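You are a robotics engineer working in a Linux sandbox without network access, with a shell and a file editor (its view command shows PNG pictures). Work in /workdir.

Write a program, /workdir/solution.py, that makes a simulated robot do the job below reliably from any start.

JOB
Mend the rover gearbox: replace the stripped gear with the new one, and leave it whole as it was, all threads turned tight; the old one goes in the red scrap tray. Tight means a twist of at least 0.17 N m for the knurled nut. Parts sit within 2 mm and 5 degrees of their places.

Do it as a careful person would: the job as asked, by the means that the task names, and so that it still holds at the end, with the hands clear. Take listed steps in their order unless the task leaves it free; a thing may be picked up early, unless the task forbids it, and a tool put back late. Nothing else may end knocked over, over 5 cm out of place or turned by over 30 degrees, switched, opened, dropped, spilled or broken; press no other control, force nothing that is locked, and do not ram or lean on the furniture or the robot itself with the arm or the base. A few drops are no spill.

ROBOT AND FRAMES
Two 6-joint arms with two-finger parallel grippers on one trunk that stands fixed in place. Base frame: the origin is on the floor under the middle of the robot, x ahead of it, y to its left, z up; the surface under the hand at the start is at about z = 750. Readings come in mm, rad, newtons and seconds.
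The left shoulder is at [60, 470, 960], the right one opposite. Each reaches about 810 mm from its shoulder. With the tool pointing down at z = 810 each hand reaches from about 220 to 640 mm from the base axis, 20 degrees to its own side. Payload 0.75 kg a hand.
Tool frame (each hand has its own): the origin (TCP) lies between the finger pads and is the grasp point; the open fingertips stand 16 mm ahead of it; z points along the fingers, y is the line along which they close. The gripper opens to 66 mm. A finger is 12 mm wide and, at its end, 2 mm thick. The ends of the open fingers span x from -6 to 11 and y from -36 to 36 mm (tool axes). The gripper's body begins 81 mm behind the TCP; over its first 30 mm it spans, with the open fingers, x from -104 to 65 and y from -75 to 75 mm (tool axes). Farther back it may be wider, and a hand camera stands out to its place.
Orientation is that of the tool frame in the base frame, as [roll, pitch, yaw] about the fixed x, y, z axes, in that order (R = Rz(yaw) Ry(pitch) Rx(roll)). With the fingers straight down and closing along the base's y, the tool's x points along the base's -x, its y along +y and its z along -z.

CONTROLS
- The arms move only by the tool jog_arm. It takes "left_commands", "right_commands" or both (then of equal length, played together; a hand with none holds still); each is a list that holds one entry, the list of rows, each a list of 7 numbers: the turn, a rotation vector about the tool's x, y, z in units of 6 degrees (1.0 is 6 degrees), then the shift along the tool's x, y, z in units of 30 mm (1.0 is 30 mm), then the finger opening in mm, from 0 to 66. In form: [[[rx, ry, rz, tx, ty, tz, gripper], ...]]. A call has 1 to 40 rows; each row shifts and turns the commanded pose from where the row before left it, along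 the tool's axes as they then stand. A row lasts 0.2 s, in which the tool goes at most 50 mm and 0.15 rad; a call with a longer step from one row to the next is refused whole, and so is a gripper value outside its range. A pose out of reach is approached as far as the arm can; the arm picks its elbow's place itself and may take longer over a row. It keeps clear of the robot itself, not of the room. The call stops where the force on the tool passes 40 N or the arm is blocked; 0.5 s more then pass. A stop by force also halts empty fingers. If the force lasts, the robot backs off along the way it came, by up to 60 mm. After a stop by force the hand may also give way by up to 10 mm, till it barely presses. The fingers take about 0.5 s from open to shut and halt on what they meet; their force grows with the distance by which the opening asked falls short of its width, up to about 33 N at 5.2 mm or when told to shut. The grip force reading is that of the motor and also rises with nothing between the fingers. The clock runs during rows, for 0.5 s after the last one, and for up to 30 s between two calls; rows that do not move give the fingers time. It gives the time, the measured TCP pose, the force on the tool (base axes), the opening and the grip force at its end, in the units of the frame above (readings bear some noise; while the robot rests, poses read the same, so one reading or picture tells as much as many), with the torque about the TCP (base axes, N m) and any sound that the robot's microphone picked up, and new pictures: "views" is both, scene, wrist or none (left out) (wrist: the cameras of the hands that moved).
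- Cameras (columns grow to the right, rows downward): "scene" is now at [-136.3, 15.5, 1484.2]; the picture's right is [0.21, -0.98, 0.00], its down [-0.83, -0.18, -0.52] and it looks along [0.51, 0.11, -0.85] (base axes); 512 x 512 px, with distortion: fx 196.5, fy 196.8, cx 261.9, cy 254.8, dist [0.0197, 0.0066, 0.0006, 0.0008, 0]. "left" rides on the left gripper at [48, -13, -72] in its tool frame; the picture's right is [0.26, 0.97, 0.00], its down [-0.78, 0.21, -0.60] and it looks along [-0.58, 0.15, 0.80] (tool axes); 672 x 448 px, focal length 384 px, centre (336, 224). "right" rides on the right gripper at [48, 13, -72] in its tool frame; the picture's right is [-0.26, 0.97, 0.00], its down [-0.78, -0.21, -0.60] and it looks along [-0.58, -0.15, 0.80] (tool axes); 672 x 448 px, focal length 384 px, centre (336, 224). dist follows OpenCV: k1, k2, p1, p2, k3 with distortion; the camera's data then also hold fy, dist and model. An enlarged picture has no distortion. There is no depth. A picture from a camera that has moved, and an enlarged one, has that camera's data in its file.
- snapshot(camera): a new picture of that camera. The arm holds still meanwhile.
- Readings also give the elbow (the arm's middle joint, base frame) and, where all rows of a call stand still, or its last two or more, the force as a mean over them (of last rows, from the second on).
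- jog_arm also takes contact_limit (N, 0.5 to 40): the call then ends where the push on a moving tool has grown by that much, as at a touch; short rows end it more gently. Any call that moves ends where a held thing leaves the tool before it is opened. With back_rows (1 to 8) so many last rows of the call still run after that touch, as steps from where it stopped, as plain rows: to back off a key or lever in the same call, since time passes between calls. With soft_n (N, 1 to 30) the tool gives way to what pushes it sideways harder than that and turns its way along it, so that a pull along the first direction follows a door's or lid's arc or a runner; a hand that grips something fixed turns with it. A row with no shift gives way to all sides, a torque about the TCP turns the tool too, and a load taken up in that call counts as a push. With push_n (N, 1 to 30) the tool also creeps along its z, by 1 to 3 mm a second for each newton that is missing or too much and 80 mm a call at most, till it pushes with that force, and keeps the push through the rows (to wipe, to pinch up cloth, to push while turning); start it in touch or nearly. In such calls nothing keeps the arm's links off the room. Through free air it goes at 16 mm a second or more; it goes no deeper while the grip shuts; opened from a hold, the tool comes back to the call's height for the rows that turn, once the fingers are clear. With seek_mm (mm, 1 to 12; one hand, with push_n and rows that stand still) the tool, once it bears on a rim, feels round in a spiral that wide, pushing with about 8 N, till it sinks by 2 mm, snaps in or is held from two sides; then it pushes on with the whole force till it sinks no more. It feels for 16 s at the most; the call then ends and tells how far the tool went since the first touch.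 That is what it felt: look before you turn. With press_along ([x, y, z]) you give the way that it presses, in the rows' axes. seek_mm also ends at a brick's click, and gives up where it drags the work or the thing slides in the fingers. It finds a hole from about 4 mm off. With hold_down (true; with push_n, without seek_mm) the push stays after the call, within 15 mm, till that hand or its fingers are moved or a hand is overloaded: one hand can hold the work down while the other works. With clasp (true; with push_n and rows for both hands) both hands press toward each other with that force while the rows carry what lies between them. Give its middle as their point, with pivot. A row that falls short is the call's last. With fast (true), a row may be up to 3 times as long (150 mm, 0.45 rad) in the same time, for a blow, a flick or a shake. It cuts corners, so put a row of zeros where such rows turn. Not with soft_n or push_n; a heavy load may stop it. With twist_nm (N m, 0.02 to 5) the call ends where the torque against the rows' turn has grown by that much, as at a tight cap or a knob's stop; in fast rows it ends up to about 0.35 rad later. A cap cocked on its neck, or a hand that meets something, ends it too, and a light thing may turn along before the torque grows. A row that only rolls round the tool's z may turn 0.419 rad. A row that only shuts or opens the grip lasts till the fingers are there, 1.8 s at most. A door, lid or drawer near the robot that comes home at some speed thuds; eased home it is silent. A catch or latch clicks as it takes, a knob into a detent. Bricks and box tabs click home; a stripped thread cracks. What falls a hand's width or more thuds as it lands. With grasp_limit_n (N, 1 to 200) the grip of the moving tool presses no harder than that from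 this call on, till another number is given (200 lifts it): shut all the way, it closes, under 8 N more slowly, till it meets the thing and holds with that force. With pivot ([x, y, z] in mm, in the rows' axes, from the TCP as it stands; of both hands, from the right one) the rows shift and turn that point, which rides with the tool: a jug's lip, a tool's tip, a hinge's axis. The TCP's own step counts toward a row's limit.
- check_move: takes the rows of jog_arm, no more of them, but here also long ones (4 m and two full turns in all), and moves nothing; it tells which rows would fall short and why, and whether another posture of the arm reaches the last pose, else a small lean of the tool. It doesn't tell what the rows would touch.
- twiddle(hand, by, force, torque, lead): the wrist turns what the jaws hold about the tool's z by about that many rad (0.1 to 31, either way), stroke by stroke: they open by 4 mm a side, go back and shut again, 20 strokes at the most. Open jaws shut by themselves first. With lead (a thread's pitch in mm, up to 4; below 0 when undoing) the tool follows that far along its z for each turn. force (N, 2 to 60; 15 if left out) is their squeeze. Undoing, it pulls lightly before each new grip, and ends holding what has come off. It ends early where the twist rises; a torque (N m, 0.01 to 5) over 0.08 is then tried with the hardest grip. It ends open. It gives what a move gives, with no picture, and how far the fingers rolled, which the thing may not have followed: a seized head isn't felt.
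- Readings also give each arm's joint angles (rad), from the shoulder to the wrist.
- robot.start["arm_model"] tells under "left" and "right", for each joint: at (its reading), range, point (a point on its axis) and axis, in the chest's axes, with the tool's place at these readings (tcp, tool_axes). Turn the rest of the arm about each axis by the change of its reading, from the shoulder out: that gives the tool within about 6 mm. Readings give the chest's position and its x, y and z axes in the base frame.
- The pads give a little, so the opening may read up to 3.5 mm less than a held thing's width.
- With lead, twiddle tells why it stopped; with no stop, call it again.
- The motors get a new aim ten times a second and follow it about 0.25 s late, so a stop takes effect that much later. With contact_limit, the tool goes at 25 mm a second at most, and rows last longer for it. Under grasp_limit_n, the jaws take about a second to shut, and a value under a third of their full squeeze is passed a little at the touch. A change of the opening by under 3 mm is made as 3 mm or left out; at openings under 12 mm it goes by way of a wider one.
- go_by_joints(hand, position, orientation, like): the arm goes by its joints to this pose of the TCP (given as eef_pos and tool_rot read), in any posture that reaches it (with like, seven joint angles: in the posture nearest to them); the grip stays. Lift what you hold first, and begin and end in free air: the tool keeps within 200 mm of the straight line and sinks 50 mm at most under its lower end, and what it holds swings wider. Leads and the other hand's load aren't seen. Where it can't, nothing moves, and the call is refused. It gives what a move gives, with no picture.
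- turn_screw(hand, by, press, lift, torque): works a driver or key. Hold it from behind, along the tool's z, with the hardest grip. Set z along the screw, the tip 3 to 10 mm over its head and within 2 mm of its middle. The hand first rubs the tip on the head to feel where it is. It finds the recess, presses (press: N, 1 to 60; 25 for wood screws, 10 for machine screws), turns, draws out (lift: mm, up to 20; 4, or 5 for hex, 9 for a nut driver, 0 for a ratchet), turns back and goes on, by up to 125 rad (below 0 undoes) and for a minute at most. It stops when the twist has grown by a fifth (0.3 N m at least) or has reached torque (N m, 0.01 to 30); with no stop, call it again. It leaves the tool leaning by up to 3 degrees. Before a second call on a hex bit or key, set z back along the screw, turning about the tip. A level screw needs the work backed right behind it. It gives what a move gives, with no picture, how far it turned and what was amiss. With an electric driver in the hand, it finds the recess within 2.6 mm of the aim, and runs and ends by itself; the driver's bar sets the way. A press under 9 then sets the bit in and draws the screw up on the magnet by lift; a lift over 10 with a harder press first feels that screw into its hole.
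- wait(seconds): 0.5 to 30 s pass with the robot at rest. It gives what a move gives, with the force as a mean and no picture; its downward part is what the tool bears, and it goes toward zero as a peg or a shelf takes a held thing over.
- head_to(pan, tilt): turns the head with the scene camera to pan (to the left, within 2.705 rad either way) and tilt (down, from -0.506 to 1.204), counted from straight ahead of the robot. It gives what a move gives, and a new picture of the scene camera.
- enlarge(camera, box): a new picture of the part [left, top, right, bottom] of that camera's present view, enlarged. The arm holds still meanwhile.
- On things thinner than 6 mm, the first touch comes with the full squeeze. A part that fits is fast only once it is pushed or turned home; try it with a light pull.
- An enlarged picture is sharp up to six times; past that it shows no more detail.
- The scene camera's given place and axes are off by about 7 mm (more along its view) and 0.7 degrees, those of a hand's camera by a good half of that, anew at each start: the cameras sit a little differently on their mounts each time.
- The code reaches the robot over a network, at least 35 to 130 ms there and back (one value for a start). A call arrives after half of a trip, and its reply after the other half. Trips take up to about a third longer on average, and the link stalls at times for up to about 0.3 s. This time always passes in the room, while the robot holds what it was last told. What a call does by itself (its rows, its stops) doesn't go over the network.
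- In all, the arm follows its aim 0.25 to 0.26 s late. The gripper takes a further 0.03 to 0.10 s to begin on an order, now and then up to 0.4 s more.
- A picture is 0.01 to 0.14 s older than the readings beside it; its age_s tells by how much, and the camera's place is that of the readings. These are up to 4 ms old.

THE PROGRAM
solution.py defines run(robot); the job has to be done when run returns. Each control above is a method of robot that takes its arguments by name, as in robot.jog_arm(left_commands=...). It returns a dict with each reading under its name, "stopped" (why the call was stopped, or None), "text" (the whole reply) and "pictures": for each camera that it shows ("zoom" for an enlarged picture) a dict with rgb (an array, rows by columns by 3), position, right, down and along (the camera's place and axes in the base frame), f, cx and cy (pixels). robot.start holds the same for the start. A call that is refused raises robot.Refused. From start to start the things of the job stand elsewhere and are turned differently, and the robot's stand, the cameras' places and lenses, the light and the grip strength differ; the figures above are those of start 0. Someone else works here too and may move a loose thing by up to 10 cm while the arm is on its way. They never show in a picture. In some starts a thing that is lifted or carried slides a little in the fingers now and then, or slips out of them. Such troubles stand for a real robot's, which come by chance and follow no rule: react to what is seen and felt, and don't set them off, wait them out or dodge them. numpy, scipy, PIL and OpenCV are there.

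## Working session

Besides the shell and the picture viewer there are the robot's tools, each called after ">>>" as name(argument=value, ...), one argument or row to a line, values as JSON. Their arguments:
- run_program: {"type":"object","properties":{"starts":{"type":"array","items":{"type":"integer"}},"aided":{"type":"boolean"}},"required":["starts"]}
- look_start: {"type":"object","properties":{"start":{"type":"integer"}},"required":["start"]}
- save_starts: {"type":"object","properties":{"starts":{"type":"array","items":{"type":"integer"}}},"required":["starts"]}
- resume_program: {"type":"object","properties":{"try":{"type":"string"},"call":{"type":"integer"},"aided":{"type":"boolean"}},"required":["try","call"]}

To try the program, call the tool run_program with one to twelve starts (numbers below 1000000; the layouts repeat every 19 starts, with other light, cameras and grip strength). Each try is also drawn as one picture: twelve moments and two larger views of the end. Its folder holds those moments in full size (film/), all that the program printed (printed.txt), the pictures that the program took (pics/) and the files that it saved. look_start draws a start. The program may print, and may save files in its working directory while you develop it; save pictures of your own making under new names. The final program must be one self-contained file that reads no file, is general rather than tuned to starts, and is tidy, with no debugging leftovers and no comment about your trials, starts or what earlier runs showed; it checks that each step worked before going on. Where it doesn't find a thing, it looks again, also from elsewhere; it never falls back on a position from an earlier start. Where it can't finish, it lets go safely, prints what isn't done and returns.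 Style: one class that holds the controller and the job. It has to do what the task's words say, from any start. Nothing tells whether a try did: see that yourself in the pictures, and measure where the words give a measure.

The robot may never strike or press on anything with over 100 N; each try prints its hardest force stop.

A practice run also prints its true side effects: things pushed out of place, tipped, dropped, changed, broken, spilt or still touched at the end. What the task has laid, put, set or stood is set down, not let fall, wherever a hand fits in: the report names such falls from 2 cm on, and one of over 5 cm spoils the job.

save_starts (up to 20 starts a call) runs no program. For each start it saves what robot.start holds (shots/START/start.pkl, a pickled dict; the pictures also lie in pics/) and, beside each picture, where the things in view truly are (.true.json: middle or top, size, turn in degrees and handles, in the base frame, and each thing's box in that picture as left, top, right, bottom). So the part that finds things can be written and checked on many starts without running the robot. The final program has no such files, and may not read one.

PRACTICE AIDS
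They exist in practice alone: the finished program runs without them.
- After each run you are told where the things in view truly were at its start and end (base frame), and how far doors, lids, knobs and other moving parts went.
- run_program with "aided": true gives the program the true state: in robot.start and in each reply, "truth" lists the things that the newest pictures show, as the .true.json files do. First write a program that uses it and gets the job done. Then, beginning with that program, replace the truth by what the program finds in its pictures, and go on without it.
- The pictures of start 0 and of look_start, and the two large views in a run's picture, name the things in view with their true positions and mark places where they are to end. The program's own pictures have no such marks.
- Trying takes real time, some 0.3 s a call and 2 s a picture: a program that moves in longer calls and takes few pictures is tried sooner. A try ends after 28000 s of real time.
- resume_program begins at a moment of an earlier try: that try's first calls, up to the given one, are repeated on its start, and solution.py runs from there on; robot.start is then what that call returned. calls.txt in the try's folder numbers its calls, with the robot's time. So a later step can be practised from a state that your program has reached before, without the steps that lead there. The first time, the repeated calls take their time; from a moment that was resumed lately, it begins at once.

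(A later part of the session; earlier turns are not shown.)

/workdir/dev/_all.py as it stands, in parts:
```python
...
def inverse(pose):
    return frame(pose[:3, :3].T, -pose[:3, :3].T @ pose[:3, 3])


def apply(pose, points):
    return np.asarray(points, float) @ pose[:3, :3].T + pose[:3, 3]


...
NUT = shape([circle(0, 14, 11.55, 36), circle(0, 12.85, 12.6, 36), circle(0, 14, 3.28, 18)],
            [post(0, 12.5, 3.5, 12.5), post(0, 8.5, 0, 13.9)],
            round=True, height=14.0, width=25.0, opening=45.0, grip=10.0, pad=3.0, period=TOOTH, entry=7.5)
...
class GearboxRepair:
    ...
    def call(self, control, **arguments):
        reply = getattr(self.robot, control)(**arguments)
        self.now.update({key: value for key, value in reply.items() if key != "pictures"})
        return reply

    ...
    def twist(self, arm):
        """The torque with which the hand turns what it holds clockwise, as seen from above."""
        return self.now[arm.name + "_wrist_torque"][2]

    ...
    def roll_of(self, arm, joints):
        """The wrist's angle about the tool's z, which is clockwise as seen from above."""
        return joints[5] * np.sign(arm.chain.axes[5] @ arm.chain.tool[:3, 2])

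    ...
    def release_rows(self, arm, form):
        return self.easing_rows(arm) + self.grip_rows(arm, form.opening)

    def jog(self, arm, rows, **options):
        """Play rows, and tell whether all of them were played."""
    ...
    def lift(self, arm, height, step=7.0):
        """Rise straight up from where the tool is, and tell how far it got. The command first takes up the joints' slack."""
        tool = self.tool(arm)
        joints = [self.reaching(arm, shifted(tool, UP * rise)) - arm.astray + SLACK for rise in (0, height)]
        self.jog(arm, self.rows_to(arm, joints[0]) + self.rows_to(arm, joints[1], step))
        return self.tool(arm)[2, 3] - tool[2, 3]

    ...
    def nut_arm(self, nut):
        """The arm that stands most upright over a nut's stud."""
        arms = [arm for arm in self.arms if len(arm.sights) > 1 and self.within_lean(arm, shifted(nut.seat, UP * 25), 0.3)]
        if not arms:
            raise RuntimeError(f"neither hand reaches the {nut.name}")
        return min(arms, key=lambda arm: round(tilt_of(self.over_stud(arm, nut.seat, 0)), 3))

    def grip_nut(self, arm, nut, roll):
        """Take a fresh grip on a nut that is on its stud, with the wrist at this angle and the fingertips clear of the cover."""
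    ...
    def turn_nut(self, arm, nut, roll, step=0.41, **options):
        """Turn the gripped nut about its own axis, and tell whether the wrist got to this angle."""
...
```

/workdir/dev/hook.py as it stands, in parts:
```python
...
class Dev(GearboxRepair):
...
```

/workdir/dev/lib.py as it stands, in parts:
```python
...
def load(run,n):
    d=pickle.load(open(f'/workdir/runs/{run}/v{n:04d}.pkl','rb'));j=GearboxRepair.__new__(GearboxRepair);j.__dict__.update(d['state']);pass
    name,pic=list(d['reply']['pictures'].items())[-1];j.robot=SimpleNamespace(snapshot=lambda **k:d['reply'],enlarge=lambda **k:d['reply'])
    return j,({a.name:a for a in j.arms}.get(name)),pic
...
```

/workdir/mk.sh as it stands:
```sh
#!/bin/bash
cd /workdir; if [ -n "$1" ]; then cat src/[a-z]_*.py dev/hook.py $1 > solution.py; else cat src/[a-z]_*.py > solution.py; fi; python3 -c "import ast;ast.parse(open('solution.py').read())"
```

```bash
cd /workdir && grep "CHECK check_tray" runs/027_start10[1469]/log.txt && cat > dev/e9.py <<'EOF'
def resume(robot, ck):
    j = Dev.__new__(Dev); j.robot = robot; j.load(ck); j.now.update({k: v for k, v in robot.start.items() if k != 'pictures'}); return j
def true_yaw(j, arm, n):
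    r = j.call('snapshot', camera=arm.name); T = r['truth']; T = T['things'] if isinstance(T, dict) else T
    c = apply(inverse(j.base), n.seat[:3, 3])
    t = min([t for t in T if t['name'] == 'knurled nut'], key=lambda t: np.linalg.norm(t['centre'] - c))
    return t.get('yaw')
def probe(j, n, roll=0.0, upto=0.34, steps=22):
    arm = j.nut_arm(n); j.grip_nut(arm, n, roll); out = []; last = None
    for k in range(steps):
        y = true_yaw(j, arm, n)
        out.append(('' if y == last else f'[{y:.0f}] ') + f"{j.twist(arm)*100:.0f}"); last = y
        if abs(j.twist(arm)) > upto: break
        j.turn_nut(arm, n, j.roll_of(arm, arm.goal) + 0.025)
    j.jog(arm, j.release_rows(arm, NUT)); j.lift(arm, 30, 15)
    print(n.name, ' '.join(out), '->', true_yaw(j, arm, n))
def run(robot):
    import glob
    try:
        for f in glob.glob('/workdir/runs/027_*/ck_check_tray_old_gear.pkl'):
            if abs(pickle.load(open(f, 'rb'))['now']['t'] - robot.start['t']) < 0.7: break
        print(f); j = resume(robot, f[14:])
        for k in (0, 1, 0, 1): probe(j, j.nuts[k], 0.3 * k)
    except Exception: print(traceback.format_exc())
EOF
./mk.sh dev/e9.py
```

```text
runs/027_start101/log.txt:CHECK check_tray_old_gear call 439 t 843.3
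runs/027_start104/log.txt:CHECK check_tray_old_gear call 407 t 789.8
runs/027_start106/log.txt:CHECK check_tray_old_gear call 392 t 746.5
runs/027_start109/log.txt:CHECK check_tray_old_gear call 370 t 739.4
```

>>> resume_program(
  try="027_start106",
  call=392,
  aided=true,
)

```text
start 106: the program ran to its end; ended at 845 s after 111 calls; force stops 0; side effects: none; picture: runs/033_start106/film.png
truly, at the start (base frame, mm): double gear middle [420.0, 110.0, 827.0], turned -90.0 degrees; new gear middle [329.0, 54.0, 767.0], turned -94.0 degrees; gearbox cover middle [420.0, 95.0, 844.0], turned -90.0 degrees; knurled nut middle [420.0, 167.0, 856.0], turned -90.0 degrees; knurled nut middle [420.0, 23.0, 856.0], turned -90.0 degrees; stripped gear middle [422.0, 75.0, 844.0], turned -90.0 degrees; red scrap tray top [457.0, -97.0, 754.0], turned -90.0 degrees; scrap tray middle [457.0, -97.0, 765.0], turned -90.0 degrees; red jumper lead middle [461.0, 296.0, 752.0]; leaflet middle [631.0, 124.0, 883.0], turned -89.0 degrees
truly, at the end (base frame, mm): double gear middle [420.0, 110.0, 827.0], turned -90.0 degrees; new gear middle [420.0, 76.0, 844.0], turned -119.0 degrees; gearbox cover middle [421.0, 94.0, 844.0], turned -90.0 degrees; knurled nut middle [420.0, 167.0, 856.0], turned 73.0 degrees; knurled nut middle [420.0, 23.0, 856.0], turned 59.0 degrees; stripped gear middle [460.0, -97.0, 771.0], turned -142.0 degrees; red scrap tray top [457.0, -97.0, 754.0], turned -90.0 degrees; scrap tray middle [457.0, -97.0, 765.0], turned -90.0 degrees; leaflet middle [631.0, 124.0, 883.0], turned -89.0 degrees; red jumper lead middle [461.0, 296.0, 752.0]
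/workdir/runs/027_start106/ck_check_tray_old_gear.pkl
left nut [87] -2 [86] 16 [85] 19 [83] 21 [82] 25 17 19 15 18 [81] 21 22 [80] 26 [79] 28 [78] 29 [77] 31 [76] 34 [75] 37 -> 75.0
right nut [62] -8 16 16 23 31 34 29 [61] 33 [59] 40 -> 59.0
left nut [75] -7 29 [73] 36 -> 73.0
right nut [59] -5 18 15 16 15 22 28 35 -> 59.0
```

```bash
cd /workdir; ls; ls src dev runs | head -100; cat mk.sh; wc -l src/*
```

```text
dev
mk.sh
mont.py
pics
runs
shots
solution.py
src
src_old1
src_old2
src_old3
src_old4
src_old5
src_old6
start0
tab.py
dev:
_all.py
base0.py
c1.py
c10.py
c11.py
c12.py
c2.py
c3.py
c4.py
c5.py
c6.py
c7.py
c8.py
c9.py
d1.py
e1.py
e2.py
e3.py
e4.py
e5.py
e6.py
e7.py
e8.py
e9.py
ed.py
eq.py
exp1.py
fake.py
hook.py
kin.py
lg.py
lg.sh
lib.py
lm.py
ov.py
poses1.pkl
poses2.pkl
rp.py
t1.py
t10.py
t11.py
t12.py
t13.py
t14.py
t15.py
t16.py
t17.py
t18.py
t19.py
t2.py
t20.py
t21.py
t22.py
t23.py
t24.py
t25.py
t26.py
t27.py
t28.py
t29.py
t3.py
t30.py
t31.py
t32.py
t33.py
t4.py
t5.py
t6.py
t7.py
t8.py
t9.py
tr.py
vis0.py
vis1.py
vm.py
zm.py

runs:
002_start1
003_start0
004_start0
005_start1
005_start4
005_start8
006_start0
006_start11
006_start5
007_start0
008_start0
009_start19
009_start20
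009_start21
009_start22
009_start23
009_start24
009_start25
009_start26
009_start27
009_start28
#!/bin/bash
cd /workdir; if [ -n "$1" ]; then cat src/[a-z]_*.py dev/hook.py $1 > solution.py; else cat src/[a-z]_*.py > solution.py; fi; python3 -c "import ast;ast.parse(open('solution.py').read())"
  155 src/a_geom.py
  178 src/b_shapes.py
  218 src/c_vision.py
  349 src/d_control.py
  606 src/e_job.py
 1506 total
```

```bash
cd /workdir; cat src/e_job.py
```

```text
    # -------------------------------------------------------------------------------------- looking

    def overview(self, points):
        """An enlarged picture from the head that takes in these points."""
        pixels = project(self.head, apply(inverse(self.base @ self.head.camera), points))
        middle, half = (pixels.min(0) + pixels.max(0)) / 2, np.ptp(pixels, axis=0).max() / 2
        box = np.clip(np.r_[middle - half, middle + half], 0, 511)
        view = view_of(self.call("enlarge", camera="scene", box=[int(edge) for edge in box])["pictures"]["zoom"])
        view.camera, view.from_head = self.base @ view.camera, True
        return view

    def survey(self):
        """The table round the gearbox as the head sees it, with the empty hands out of the way."""
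        for arm in self.arms:
            if not arm.held:
                self.park(arm)
        return self.overview(SURVEY_AREA)

    def look(self, arm):
        """Take a picture with a hand, and learn from it how the hand holds its part and where the hand is."""
        picture = self.call("snapshot", camera=arm.name)["pictures"][arm.name]
        view = view_of(picture, moved_solids(inverse(arm.mount), [hull(piece) for piece in finger_corners(self.gap(arm))], 1.0))
        if arm.held:
            self.measure_hold(arm, view)
            view.screens += moved_solids(inverse(arm.mount) @ arm.held.in_hand, arm.held.shape.solids, 2.0)
        view.anchored = self.anchor(arm, view)
        view.camera = self.tool(arm) @ arm.mount
        return view

    def measure_hold(self, arm, view):
        """A held part can slide along the pads and turn about the line between them."""
        part = arm.held
        expected, pads = inverse(arm.mount) @ part.in_hand, inverse(part.in_hand) @ frame(place=(part.shape.pad, 0, PAD_Z))
        for scale in (1, 4):
            doubt = spread((0.008, 0.03 * scale, 0.01), (1.5 * scale, 0.5, 1.5 * scale))
            doubt = moved_doubt(pads, doubt) + spread((0, 0, 0.06 * (part.shape is GEAR)), 0)
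            fit = best_fit(view, part.shape, expected, doubt, tries=20 * scale)
            if fit.share > 0.36:
                part.in_hand = arm.mount @ fit.pose
                return True
        return False

    def among_others(self, view, thing):
        """The view with all other things as screens, so that none of them is taken for this one."""
        solids = self.gearbox(thing).solids
        for other in self.things:
            if other.state == "loose" and other is not thing and other is not self.tray:
                solids = solids + moved_solids(other.pose, other.shape.solids, 6.0)
        return SimpleNamespace(**{**vars(view), "screens": view.screens + moved_solids(inverse(view.camera), solids, 0.3)})

    def fit_near(self, view, thing, place, doubt, form=None, tries=24):
        """Fit a thing near a place; the result's pose is in the gearbox's frame."""
        form, expected, view = form or thing.shape, inverse(view.camera) @ place, self.among_others(view, thing)
        if form.lying:
            doubt = doubt + moved_doubt(form.ends[0], spread((0, 0, TOOTH / 2), 0))
        fit = best_fit(view, form, expected, doubt, () if form.round else search_slab(view, form, expected, doubt), tries)
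        enough = fit.support > (12 if form is TRAY and fit.share > 0.7 else min(40, 0.15 * len(form.edges)))
        fit.good = enough and fit.share > (0.24 if form.lying else 0.28 if form.round or view.from_head else 0.35)
        if fit.good and form is GEAR:
            fit.good = material(view, fit.pose) == ("brass" if thing is self.old_gear else "plastic")
        fit.shape, fit.pose = form, view.camera @ fit.pose
        if form.lying:
            x, y, _ = -(fit.pose @ form.ends[0])[:3, 2]
            fit.pose = upright(*apply(fit.pose, UP * form.grip) - UP * form.grip, np.arctan2(y, x))
        if view.from_head:
            eye = view.camera[:3, 3]
            fit.pose[:3, 3] = eye + (fit.pose[:3, 3] - eye) * eye[2] / (eye[2] - fit.pose[2, 3])
        return fit

    def search(self, view, thing, levels=(0,)):
        """All good fits of a thing in a picture, on the table or at other levels on the gearbox."""
        view, fits = self.among_others(view, thing), []
        middle, forms = ((-40, 40), [thing.kind]) if view.from_head else (view.camera[:2, 3], thing.forms)
        for form, level in product(forms, levels):
            if form.lying:
                fits += [self.fit_lying(view, thing, place, form) for place in lumps(view, form, middle, 350) if not level]
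                continue
            places = bores(view, form, level, middle, 350) if form.round else patches(view, form, level, middle, 400)[:3]
            doubt = spread((0.008, 0.008, 0.15), (2, 2, 4) if form.round else (12, 12, 6))
            fits += [self.fit_near(view, thing, place @ upright(0, 0, 0, yaw), doubt, form)
                     for place, yaw in product(places, np.arange(0, form.period - 0.1, np.pi))
                     if place[0, 3] < LEAFLET_X + 20 and (not level or (abs(place[:2, 3]) < (30, 86)).all())]
        return [fit for fit in fits if fit.good and fit.evidence > 5]

    def fit_lying(self, view, thing, place, form):
        """Fit a nut or gear that lies on its side about a place, whichever way it points."""
        doubt, middle = spread((0.008, 0.008, 0.15), (5, 5, 2)), frame(place=-form.edges[:, :3].mean(0) * (1, 1, 0))
        fits = [self.fit_near(view, thing, place @ upright(0, 0, 0, yaw) @ middle, doubt, form) for yaw in np.arange(0, 6.2, np.pi / 6)]
        fit = max(fits, key=lambda each: each.evidence)
        fit.good = fit.good and shows_bore(view, form, inverse(view.camera) @ fit.pose)
        return fit

    def note(self, thing, fits):
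        """Take the best fit for the pose of a loose thing, and tell whether there was one. In doubt it stands upright."""
        fits = [fit for fit in fits if fit.good]
        if fits:
            fit = max(fits, key=lambda each: each.evidence + 4 * (each.shape is thing.kind))
            thing.state, thing.shape, thing.pose = "loose", fit.shape, upright(*fit.pose[:3, 3], yaw_of(fit.pose))
        return bool(fits)

    def spot(self, view, thing):
        """Measure a loose thing anew. A part that has fallen may not stand as it seemed to from afar,
        and the long edges of a cover or tray that has been moved may still fit where it was."""
        fit = self.fit_near(view, thing, thing.pose, spread((0.008, 0.008, 0.1), (4, 4, 3)), tries=200 if thing.shape.lying else 24)
        in_doubt = len(thing.forms) > 1 and not thing.shape.lying if thing.kind.round else fit.share < 0.6
        return self.note(thing, [fit] + (self.search(view, thing) if in_doubt else []))

    def spot_on_pins(self, view, part):
        doubt = spread((0.03, 0.03, 0.1 if part.shape is GEAR else 0.03), 4)
        fits = [self.fit_near(view, part, shifted(part.seat, UP * rise), doubt) for rise in np.arange(0, part.shape.entry + 3, 5)]
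        fit = max(fits, key=lambda each: (each.good, each.merit))
        if fit.good and (part is self.cover or np.linalg.norm((fit.pose - part.seat)[:2, 3]) < 4):
            part.state, part.pose = "on pins", fit.pose
        return part.state == "on pins"

    def look_from(self, x, y, yaw):
        """A picture from above this place, or None if no hand is free to go there."""
        pose = pointing_down((x, y, TRAVEL_Z + 20), yaw)
        for arm in sorted(self.arms, key=lambda each: np.linalg.norm(apply(self.base, each.chain.shoulder)[:2] - (x, y))):
            if len(arm.sights) > 1 and not any(each.held for each in self.arms if each is not arm) and self.within_lean(arm, pose, 0.45):
                self.make_way(arm)
                self.travel(arm, pose)
                return self.look(arm)
        return None

    def find(self, thing):
        """Look for a thing on its pins if it was last seen there, then with the head, and then with the hands all round."""
        thing.shape, last = thing.kind, thing.pose
        if thing.state == "lost" and last[2, 3] > 40 and np.linalg.norm((last - thing.seat)[:2, 3]) < 40:
            view = self.look_from(-45, thing.seat[1, 3], 0)
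            if view and self.spot_on_pins(view, thing):
                return
        sightings = sorted(self.search(self.survey(), thing), key=lambda fit: -fit.evidence)
        if thing is self.tray and self.note(thing, sightings):
            return
        fits, yaw = [], (0.0, -0.7, 0.7)[thing.searches % 3]
        thing.searches += 1
        likely = [fit.pose for fit in sightings if fit.evidence > 0.6 * sightings[0].evidence][:2] + [last]
        for lookout in [(place[0, 3] - 45 * np.cos(yaw), place[1, 3] - 45 * np.sin(yaw), yaw) for place in likely] + LOOKOUTS:
            view = self.look_from(*lookout)
            fits += self.search(view, thing, (0, 65, 80, NUT_Z)) if view else []
            if any(fit.evidence > min(24, 0.09 * len(fit.shape.edges)) for fit in fits):
                break
        if not self.note(thing, fits):
            thing.state = "lost"
            if self.may_have_tipped(thing):
                raise RuntimeError(f"the {thing.name} was not found")
            self.find(thing)

    def may_have_tipped(self, thing):
        """From now on look for a thing in all the ways that it can lie, and tell whether that was done before."""
        before, thing.forms = thing.forms, [thing.kind, *thing.kind.tipped]
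        return len(before) == len(thing.forms)

    # ------------------------------------------------------------------------------------- planning

    def obstacles(self, part, place):
        """What a hand has to keep clear of when it holds a part at a place off the gearbox."""
        top = 114 if self.cover.state == "seated" else 107
        leaflet = np.array([[-0.98, 0, 0.2, 0.98 * max(LEAFLET_X, place[0, 3] + 70)]])
        solids = [HOUSING.solids[0], block(28, 84, 0, 102), leaflet] + moved_solids(self.base, [PLATFORM])
        solids += [post(y, 13, 0, top) for y in (-STUD_Y, AXLE_Y, STUD_Y)]
        for thing in self.things:
            if thing.state == "loose" and thing is not part:
                solids += moved_solids(thing.pose, TRAY_WALLS if thing is self.tray else thing.shape.solids)
        return solids

    def stance(self, arm, part, place, in_hand, room=4.0, spare=6.0):
        """The best tool pose that has the part at this place, with so much room round the hand and reach to spare, or None."""
        form, bearing = part.shape, self.toward(arm, place[:3, 3])
        poses = [place @ upright(0, 0, 0, yaw) @ inverse(in_hand) for yaw in np.arange(0, 6.2, form.period)]
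        seated = place[2, 3] > 40
        outward = spare * np.array([np.cos(bearing), np.sin(bearing), 0]) + UP * (form.entry + 6 if seated else 12)
        hand, solids, best = hand_points(form.opening), self.obstacles(part, place), None
        for pose in sorted(poses, key=lambda each: abs(wrapped(yaw_of(each) - bearing))):
            joints = self.joints_for(arm, shifted(pose, outward))
            if joints is not None and joints[4] > STRAIGHT_WRIST + spare / 100 and abs(joints[3]) < 1.6 + spare / 100:
                clearance = np.inf if seated else distance_to(apply(pose, hand), solids).min()
                if clearance > room:
                    best, room = pose, clearance + 1
                if clearance > 14:
                    break
        return best

    def plan(self, part, places, arms=None, leans=LEANS):
        """The arm and the first hold, by these leans, with which a part can be held at each of these places."""
        for lean, arm in product(leans, arms or self.arms):
            turns = (0, np.pi) if part.shape.lying and lean not in ASLANT else (np.pi * (lean < 0),)
            for turn in (-np.pi / 2 * arm.side, np.pi / 2 * arm.side) if part is self.cover else turns:
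                in_hand = holding(part.shape, lean, turn)
                if len(arm.sights) > 1 and all(self.stance(arm, part, place, in_hand) is not None for place in places):
                    return arm, in_hand
        return None, None

    def can_take(self, part, places, arms=None, leans=LEANS):
        return self.plan(part, places, arms, leans)[0] is not None

    def free_spot(self, view, arm, part, in_hand, keep_clear=(), suits=lambda place: True):
        """The nearest place of bare table where the hand can set a part down."""
        room, places = elbow_room(view, (-40, 50), 340, 4.0)
        for pose, form in [(thing.pose, thing.shape) for thing in self.things if thing.state == "loose" and thing is not part] + list(keep_clear):
            room = np.minimum(room, distance_to(places.reshape(-1, 3), moved_solids(pose, form.solids)).reshape(room.shape) - 10)
        if part is self.cover:
            room = cv2.erode(room, np.ones((1, 35)), borderValue=0) - 4
        places, room = places[::3, ::3].reshape(-1, 3), room[::3, ::3].ravel()
        cost = np.hypot(places[:, 0] + 90, places[:, 1] - 150 * arm.side) + 15 * np.maximum(0, 52 - room)
        for k in np.argsort(cost):
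            for yaw in (0,) if part.shape is part.kind else self.toward(arm, places[k]) + np.array([1.3, -1.3]):
                place = upright(*places[k], yaw)
                if room[k] > 32 and places[k, 0] < 60 and self.stance(arm, part, place, in_hand, 10) is not None and suits(place):
                    return place
        raise RuntimeError(f"there is no room on the table for the {part.name}")

    # ------------------------------------------------------------------------------------- handling

    def refresh(self, view, part):
        """Measure the pose of a part that is about to be taken, or has just been let go."""
        if part.state == "loose":
            seen = self.spot(view, part)
        else:
            tilt, rise = (0.005, 1.0) if part.state == "seated" else (0.02, 2.5)
            fit = self.fit_near(view, part, part.pose, spread((tilt, tilt, 0.1 if part.shape is GEAR else 0.01), (1, 1, rise)))
            seen = fit.good
            if seen:
                part.pose = fit.pose
        if not seen:
            part.state = "lost"
            raise LookupError(f"the {part.name} is not where it was")

    def reach_for(self, arm, part, in_hand):
        """Bring the open fingers round a part, looking again on the way."""
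        self.make_way(arm)
        arm.grip = part.shape.opening
        for height in (45, 10, 0):
            before, form = part.pose, part.shape
            grasp = self.stance(arm, part, upright(*part.pose[:3, 3], yaw_of(part.pose)), in_hand, 0, -10)
            if grasp is None:
                raise LookupError(f"the {part.name} cannot be taken as planned")
            pose = shifted(grasp, height * (-grasp[:3, 2] if form.lying else UP))
            if height > 10:
                self.travel(arm, pose)
            else:
                self.approach(arm, pose, 0.6 + 0.2 * height)
            if height:
                self.refresh(self.look(arm), part)
< truncated lines 246-296 >
...ht(*pose[:3, 3], yaw_of(pose))
        self.jog(arm, self.release_rows(arm, part.shape))
        self.lift(arm, 35, 15)

    def let_go(self, arm, state):
        """Open the fingers, rise clear of the part and see how it has come to rest."""
        part = arm.held
        self.release(arm, state)
        self.refresh(self.look(arm), part)

    def carry(self, arm, place, height):
        """Bring the held part to this height over a place, and take a picture from there."""
        self.travel(arm, shifted(self.placing(arm, place), UP * height))
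        return self.look(arm)

    def placing(self, arm, place):
        """The tool pose that has the held part at a place."""
        part = arm.held
        if part.shape is NUT and place is part.seat:
            pose = self.over_stud(arm, shifted(place, UP * 6), -STROKE)
            return shifted(pose, (place - pose @ part.in_hand)[:3, 3])
        pose = self.stance(arm, part, place, part.in_hand, -2, -3 if place is part.seat else -15)
        if pose is None:
            raise LookupError(f"the {part.name} has turned in the fingers")
        return pose

    def set_down(self, arm, place):
        self.carry(arm, place, 40)
        pose = self.placing(arm, place)
        self.approach(arm, shifted(pose, UP * 13), 3)
        self.lower(arm, pose, 14)
        self.let_go(arm, "loose")

    def line_up(self, arm):
        """Bring the held part just above its pins, and return the tool pose that would seat it."""
        part = arm.held
        self.carry(arm, part.seat, part.shape.entry + 25)
        self.approach(arm, shifted(self.placing(arm, part.seat), UP * (part.shape.entry + 5)), 1.5)
        self.look(arm)
        pose = self.placing(arm, part.seat)
        self.approach(arm, shifted(pose, UP * (part.shape.entry + 4)), 0.5)
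        return pose

    def slide_home(self, arm, pose):
        """Work the held gear or cover down over its pins, and tell whether it got to its seat."""
        part = arm.held
        left = self.lower(arm, pose)
        if left > part.shape.entry - 4:
            self.feel_for_hole(arm)
            pose = shifted(pose, (self.tool(arm) - pose)[:3, 3] * (0.5, 0.5, 0))
            left = self.lower(arm, pose)
        for effort in (1, 2, 3, 3):
            if not 3 < left < part.shape.entry - 2:
                break
            swing, lead = effort * (0.02 if part is self.cover else 0.1), 2 + 3 * effort
            self.move(arm, *[
                turned_about((0, AXLE_Y, 0), swing * np.sin(2 * angle))
                @ shifted(pose, (effort * np.sin(angle), effort * np.sin(3 * angle), max(left - lead, -3)))
                for angle in np.linspace(0, 2 * np.pi, 19)])
            left = self.lower(arm, pose, lead=lead)
        return left < 5

    # ------------------------------------------------------------------------------------- the nuts

    def over_stud(self, arm, place, roll):
        """The tool pose that holds a nut at a place on its stud, with the wrist at this angle.
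        It leans as far as a whole stroke needs."""
        joints = self.reaching(arm, upright(*place[:3, 3] + UP * 4, self.toward(arm, place[:3, 3])) @ inverse(holding(NUT, 0)))
        return shifted(self.tool(arm, joints), -UP * 4) @ turned_about((NUT.pad, 0, 0), roll - self.roll_of(arm, joints))

    def nut_arm(self, nut):
        """The arm that stands most upright over a nut's stud."""
        arms = [arm for arm in self.arms if len(arm.sights) > 1 and self.within_lean(arm, shifted(nut.seat, UP * 25), 0.3)]
        if not arms:
            raise RuntimeError(f"neither hand reaches the {nut.name}")
        return min(arms, key=lambda arm: round(tilt_of(self.over_stud(arm, nut.seat, 0)), 3))

    def grip_nut(self, arm, nut, roll):
        """Take a fresh grip on a nut that is on its stud, with the wrist at this angle and the fingertips clear of the cover."""
        self.make_way(arm)
        if np.linalg.norm((self.tool(arm) - nut.seat)[:2, 3]) > 12:
            arm.grip = NUT.opening
            self.travel(arm, shifted(self.over_stud(arm, nut.pose, 0), UP * 35))
            self.refresh(self.look(arm), nut)
        higher = UP * np.clip(2.5 - nut.undone / (2 * np.pi), 0, 2)
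        clear = self.reaching(arm, self.over_stud(arm, nut.pose, 0)) + BACK_OFF
        self.jog(arm, self.release_rows(arm, NUT) + self.rows_to(arm, np.r_[clear[:5], arm.goal[5]]) + self.roll_rows(arm, roll))
        for within in (2.0, 2.3, 2.6, 3.0):
            self.approach(arm, self.over_stud(arm, shifted(nut.pose, higher), roll), 1.2, 3)
            self.refresh(self.look(arm), nut)
            if np.linalg.norm((self.tool(arm) - self.over_stud(arm, shifted(nut.pose, higher), roll))[:3, 3]) < within:
                break
        self.shut_on(arm, nut)

    def turn_nut(self, arm, nut, roll, step=0.41, **options):
        """Turn the gripped nut about its own axis, and tell whether the wrist got to this angle."""
        pivot = np.clip(apply(nut.in_hand, (0, 0, NUT.grip)), (0, -0.5, 0), (5, 0.5, 16))
        before = self.roll_of(arm, self.joints(arm))
        done = self.jog(arm, self.roll_rows(arm, min(roll, STROKE), step, pivot), pivot=pivot.tolist(), **options)
        nut.undone -= self.roll_of(arm, self.joints(arm)) - before
        nut.pose = shifted(nut.seat, UP * np.clip(nut.undone, 0, THREAD) / (2 * np.pi))
        return done

    def comes_off(self, arm, nut):
        """Pull lightly at the gripped nut, and keep it in the hand if it follows."""
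        arm.held = nut
        if self.lift(arm, 10, 4) < 4.5:
            arm.held, nut.state = None, "on pins"
            return False
        nut.state = "held"
        self.lift(arm, 15)
        return True

    def unscrew(self, arm, nut):
        """Undo a nut in strokes, and end with it in the hand."""
        nut.state = "on pins"
        for _ in range(14):
            self.grip_nut(arm, nut, STROKE)
            self.turn_nut(arm, nut, -STROKE)
            if nut.undone > THREAD - 1.5 and self.comes_off(arm, nut):
                self.jog(arm, self.roll_rows(arm, 0))
                self.look(arm)
                return
        raise RuntimeError(f"the {nut.name} does not come off")

    def start_thread(self, arm, nut):
        """Set the held nut on its stud and turn it under a light push until the thread holds it."""
        for _ in range(4):
            pose = self.line_up(arm)
            if tilt_of(nut.in_hand) > 0.1 or np.linalg.norm(apply(nut.in_hand, (0, 0, NUT.grip)) - (NUT.pad, 0, PAD_Z)) > 4:
                raise LookupError(f"the {nut.name} has slid in the fingers")
            self.lower(arm, shifted(pose, UP * 6), 2)
            nut.undone = THREAD
            self.turn_nut(arm, nut, 0, 0.25)
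            self.turn_nut(arm, nut, STROKE)
            if not self.comes_off(arm, nut):
                return
        raise LookupError(f"the thread of the {nut.name} does not catch")

    def run_down(self, arm, nut):
        """Turn a nut down, quickly while it is surely free and then slowly until it is tight.
        If it gets tight sooner than the thread's length has it, a second grip has to confirm that."""
        drag, stall = [0.06], np.inf
        for _ in range(16):
            self.grip_nut(arm, nut, -STROKE)
            gap = self.gap(arm)
            if 1.5 < nut.undone < stall - 0.7 and self.turn_nut(arm, nut, nut.undone - 1.3 - STROKE, twist_nm=0.2):
                drag.append(self.twist(arm))
            if self.tighten(arm, nut, np.median(drag), gap):
                if nut.undone < 0.7 or nut.undone > stall - 0.7:
                    self.jog(arm, self.release_rows(arm, NUT))
                    self.lift(arm, 30, 15)
                    return
                stall = nut.undone
        raise RuntimeError(f"the {nut.name} does not get tight")

    def tighten(self, arm, nut, drag, gap):
        """Use the rest of a stroke to tighten a nut, with a margin for the noise of the reading, and tell whether
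        that was enough. Drag is what the twist reads while the nut runs free, and gap the opening of a sound grip."""
        while self.roll_of(arm, arm.goal) < STROKE - 0.05 and not self.turn_nut(arm, nut, STROKE, 0.06, twist_nm=0.1):
            twists = []
            while self.roll_of(arm, arm.goal) < STROKE and len(twists) < 20 and (len(twists) < 4 or max(twists) > 0.08):
                self.turn_nut(arm, nut, self.roll_of(arm, arm.goal) + 0.03)
                twists.append(self.twist(arm) - drag)
                if self.gap(arm) < gap - 1.2:
                    return False
                if twists[-1] > TIGHT + 0.1 or (len(twists) > 9 and np.mean(twists[-6:]) > TIGHT + 0.02):
                    return True
        return False

    # ------------------------------------------------------------------------------------ the steps

    def get_ready(self):
        for arm in self.arms:
            self.measure_mount(arm)
        for arm in self.arms:
            self.park(arm)
        self.find_gearbox()
        for arm in self.arms[::-1]:
            self.get_bearings(arm)
        self.find(self.tray)
        self.find(self.new_gear)

    def put_aside(self, part, suits=lambda place: True):
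        """Lay a part on a free place of the table, from wherever it is."""
        view, arm = self.survey(), next((arm for arm in self.arms if arm.held is part), None)
        if arm:
            self.set_down(arm, self.free_spot(view, arm, part, part.in_hand))
        elif part.shape is NUT and part.state != "loose":
            arm, for_cover = self.nut_arm(part), []
            if self.cover.state == "seated":
                hand, in_hand = self.plan(self.cover, [self.cover.pose])
                for_cover = [(self.free_spot(view, hand, self.cover, in_hand), COVER)]
            place = self.free_spot(view, arm, part, holding(NUT, 0), for_cover)
            self.unscrew(arm, part)
            self.set_down(arm, place)
        else:
            arm, in_hand = self.plan(part, [part.pose], leans=np.r_[LEANS, -LEANS[1:], ASLANT])
            if arm is None:
                raise RuntimeError(f"neither hand reaches the {part.name}")
            place = self.free_spot(view, arm, part, in_hand, suits=suits)
            self.take(arm, part, in_hand)
            self.set_down(arm, place)

    def take_off(self, part):
        if part.state != "loose":
            self.put_aside(part)

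    def in_tray(self, gear):
        return gear.state == "loose" and (np.abs((inverse(self.tray.pose) @ gear.pose)[:2, 3]) < np.subtract(TRAY.half, 15)).all()

    def scrap(self, gear):
        self.find(self.tray)
        if self.in_tray(gear) and (gear.shape is not GEAR or not self.can_take(gear, [gear.pose])):
            return
        arm = self.fetch(gear, [shifted(self.tray.pose, UP * TRAY_FLOOR)])
        if not self.spot(self.carry(arm, shifted(self.tray.pose, UP * TRAY_FLOOR), 80), self.tray):
            self.carry(arm, gear.seat, 70)
            self.find(self.tray)
        self.set_down(arm, shifted(self.tray.pose, UP * TRAY_FLOOR))
        if not self.in_tray(gear):
            raise LookupError("the old gear is not in the tray")

    def put_in(self, part):
        """Fit the new gear or the cover."""
        arm = self.fetch(part, [part.seat])
        for _ in range(4):
            pose = self.line_up(arm)
            if self.slide_home(arm, pose):
                self.let_go(arm, "on pins")
                return self.check_seat(part)
            self.lift(arm, pose[2, 3] + part.shape.entry + 10 - self.tool(arm)[2, 3])
        raise LookupError(f"the {part.name} does not go in")

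    def screw_on(self, nut):
        arm = self.nut_arm(nut)
        if nut.state == "loose":
            self.fetch(nut, [], [arm], LEANS[:3])
        elif nut.undone > THREAD - 5:
            self.unscrew(arm, nut)
        if arm.held:
            self.start_thread(arm, nut)
        self.run_down(arm, nut)
        self.refresh(self.look(arm), nut)
        if nut.undone > 9 and nut.pose[2, 3] > NUT_Z + 1.2:
            nut.undone += 2 * np.pi
            self.unscrew(arm, nut)
            raise LookupError(f"the {nut.name} jammed on its thread")
        self.check_seat(nut)

    def check_seat(self, part):
        if part.pose[2, 3] - part.seat[2, 3] > (5 if part.shape is GEAR else 3) or tilt_of(part.pose) > 0.06:
            raise LookupError(f"the {part.name} does not sit right")
        part.state, part.pose = "seated", part.seat

    def check_tray(self, gear):
        self.find(self.tray)
        self.find(gear)
        if not self.in_tray(gear):
            self.persist(self.scrap, gear)

    def persist(self, step, part):
        """Do a step, and begin it again whenever its part turns out to be elsewhere."""
        for _ in range(12):
            try:
                if part.state == "held":
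                    self.put_aside(part)
                if part.state == "lost":
                    self.find(part)
                if part.shape is part.kind or (part is self.old_gear and self.in_tray(part)):
                    return step(part)
                self.turn_up(part)
            except LookupError as trouble:
                print(f"Trying again: {trouble}.")
        raise RuntimeError(f"the {part.name} could not be handled")

    def withdraw(self):
        """Set down whatever is still held, let go, and take both hands clear."""
        for arm in sorted(self.arms, key=lambda each: each.parked):
            with suppress(LookupError, RuntimeError):
                if arm.held:
                    self.put_aside(arm.held)
            with suppress(LookupError, RuntimeError):
                if arm.held:
                    tool = self.tool(arm)
                    self.lower(arm, shifted(tool, -UP * tool[2, 3]))
            arm.held = None
            with suppress(RuntimeError):
                if self.gap(arm) < OPEN - 5:
                    self.jog(arm, self.easing_rows(arm) + self.grip_rows(arm, min(OPEN, self.gap(arm) + 20)))
                self.park(arm)

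    def mend(self):
        steps = [(self.take_off, part, f"taking off the {part.name}") for part in (*self.nuts, self.cover)]
        steps += [(self.scrap, self.old_gear, "putting the old gear in the tray")]
        steps += [(self.put_in, part, f"fitting the {part.name}") for part in (self.new_gear, self.cover)]
        steps += [(self.screw_on, nut, f"tightening the {nut.name}") for nut in self.nuts]
        steps += [(self.check_tray, self.old_gear, "checking the tray")]
        try:
            self.get_ready()
            while steps:
                self.persist(*steps[0][:2])
                steps.pop(0)
            print("The gearbox is mended, and the old gear is in the scrap tray.")
        except Exception as trouble:
            print(f"Stopped, because {trouble}. Not done: {', '.join(step[2] for step in steps)}.")
        self.withdraw()


def run(robot):
    GearboxRepair(robot).mend()
```

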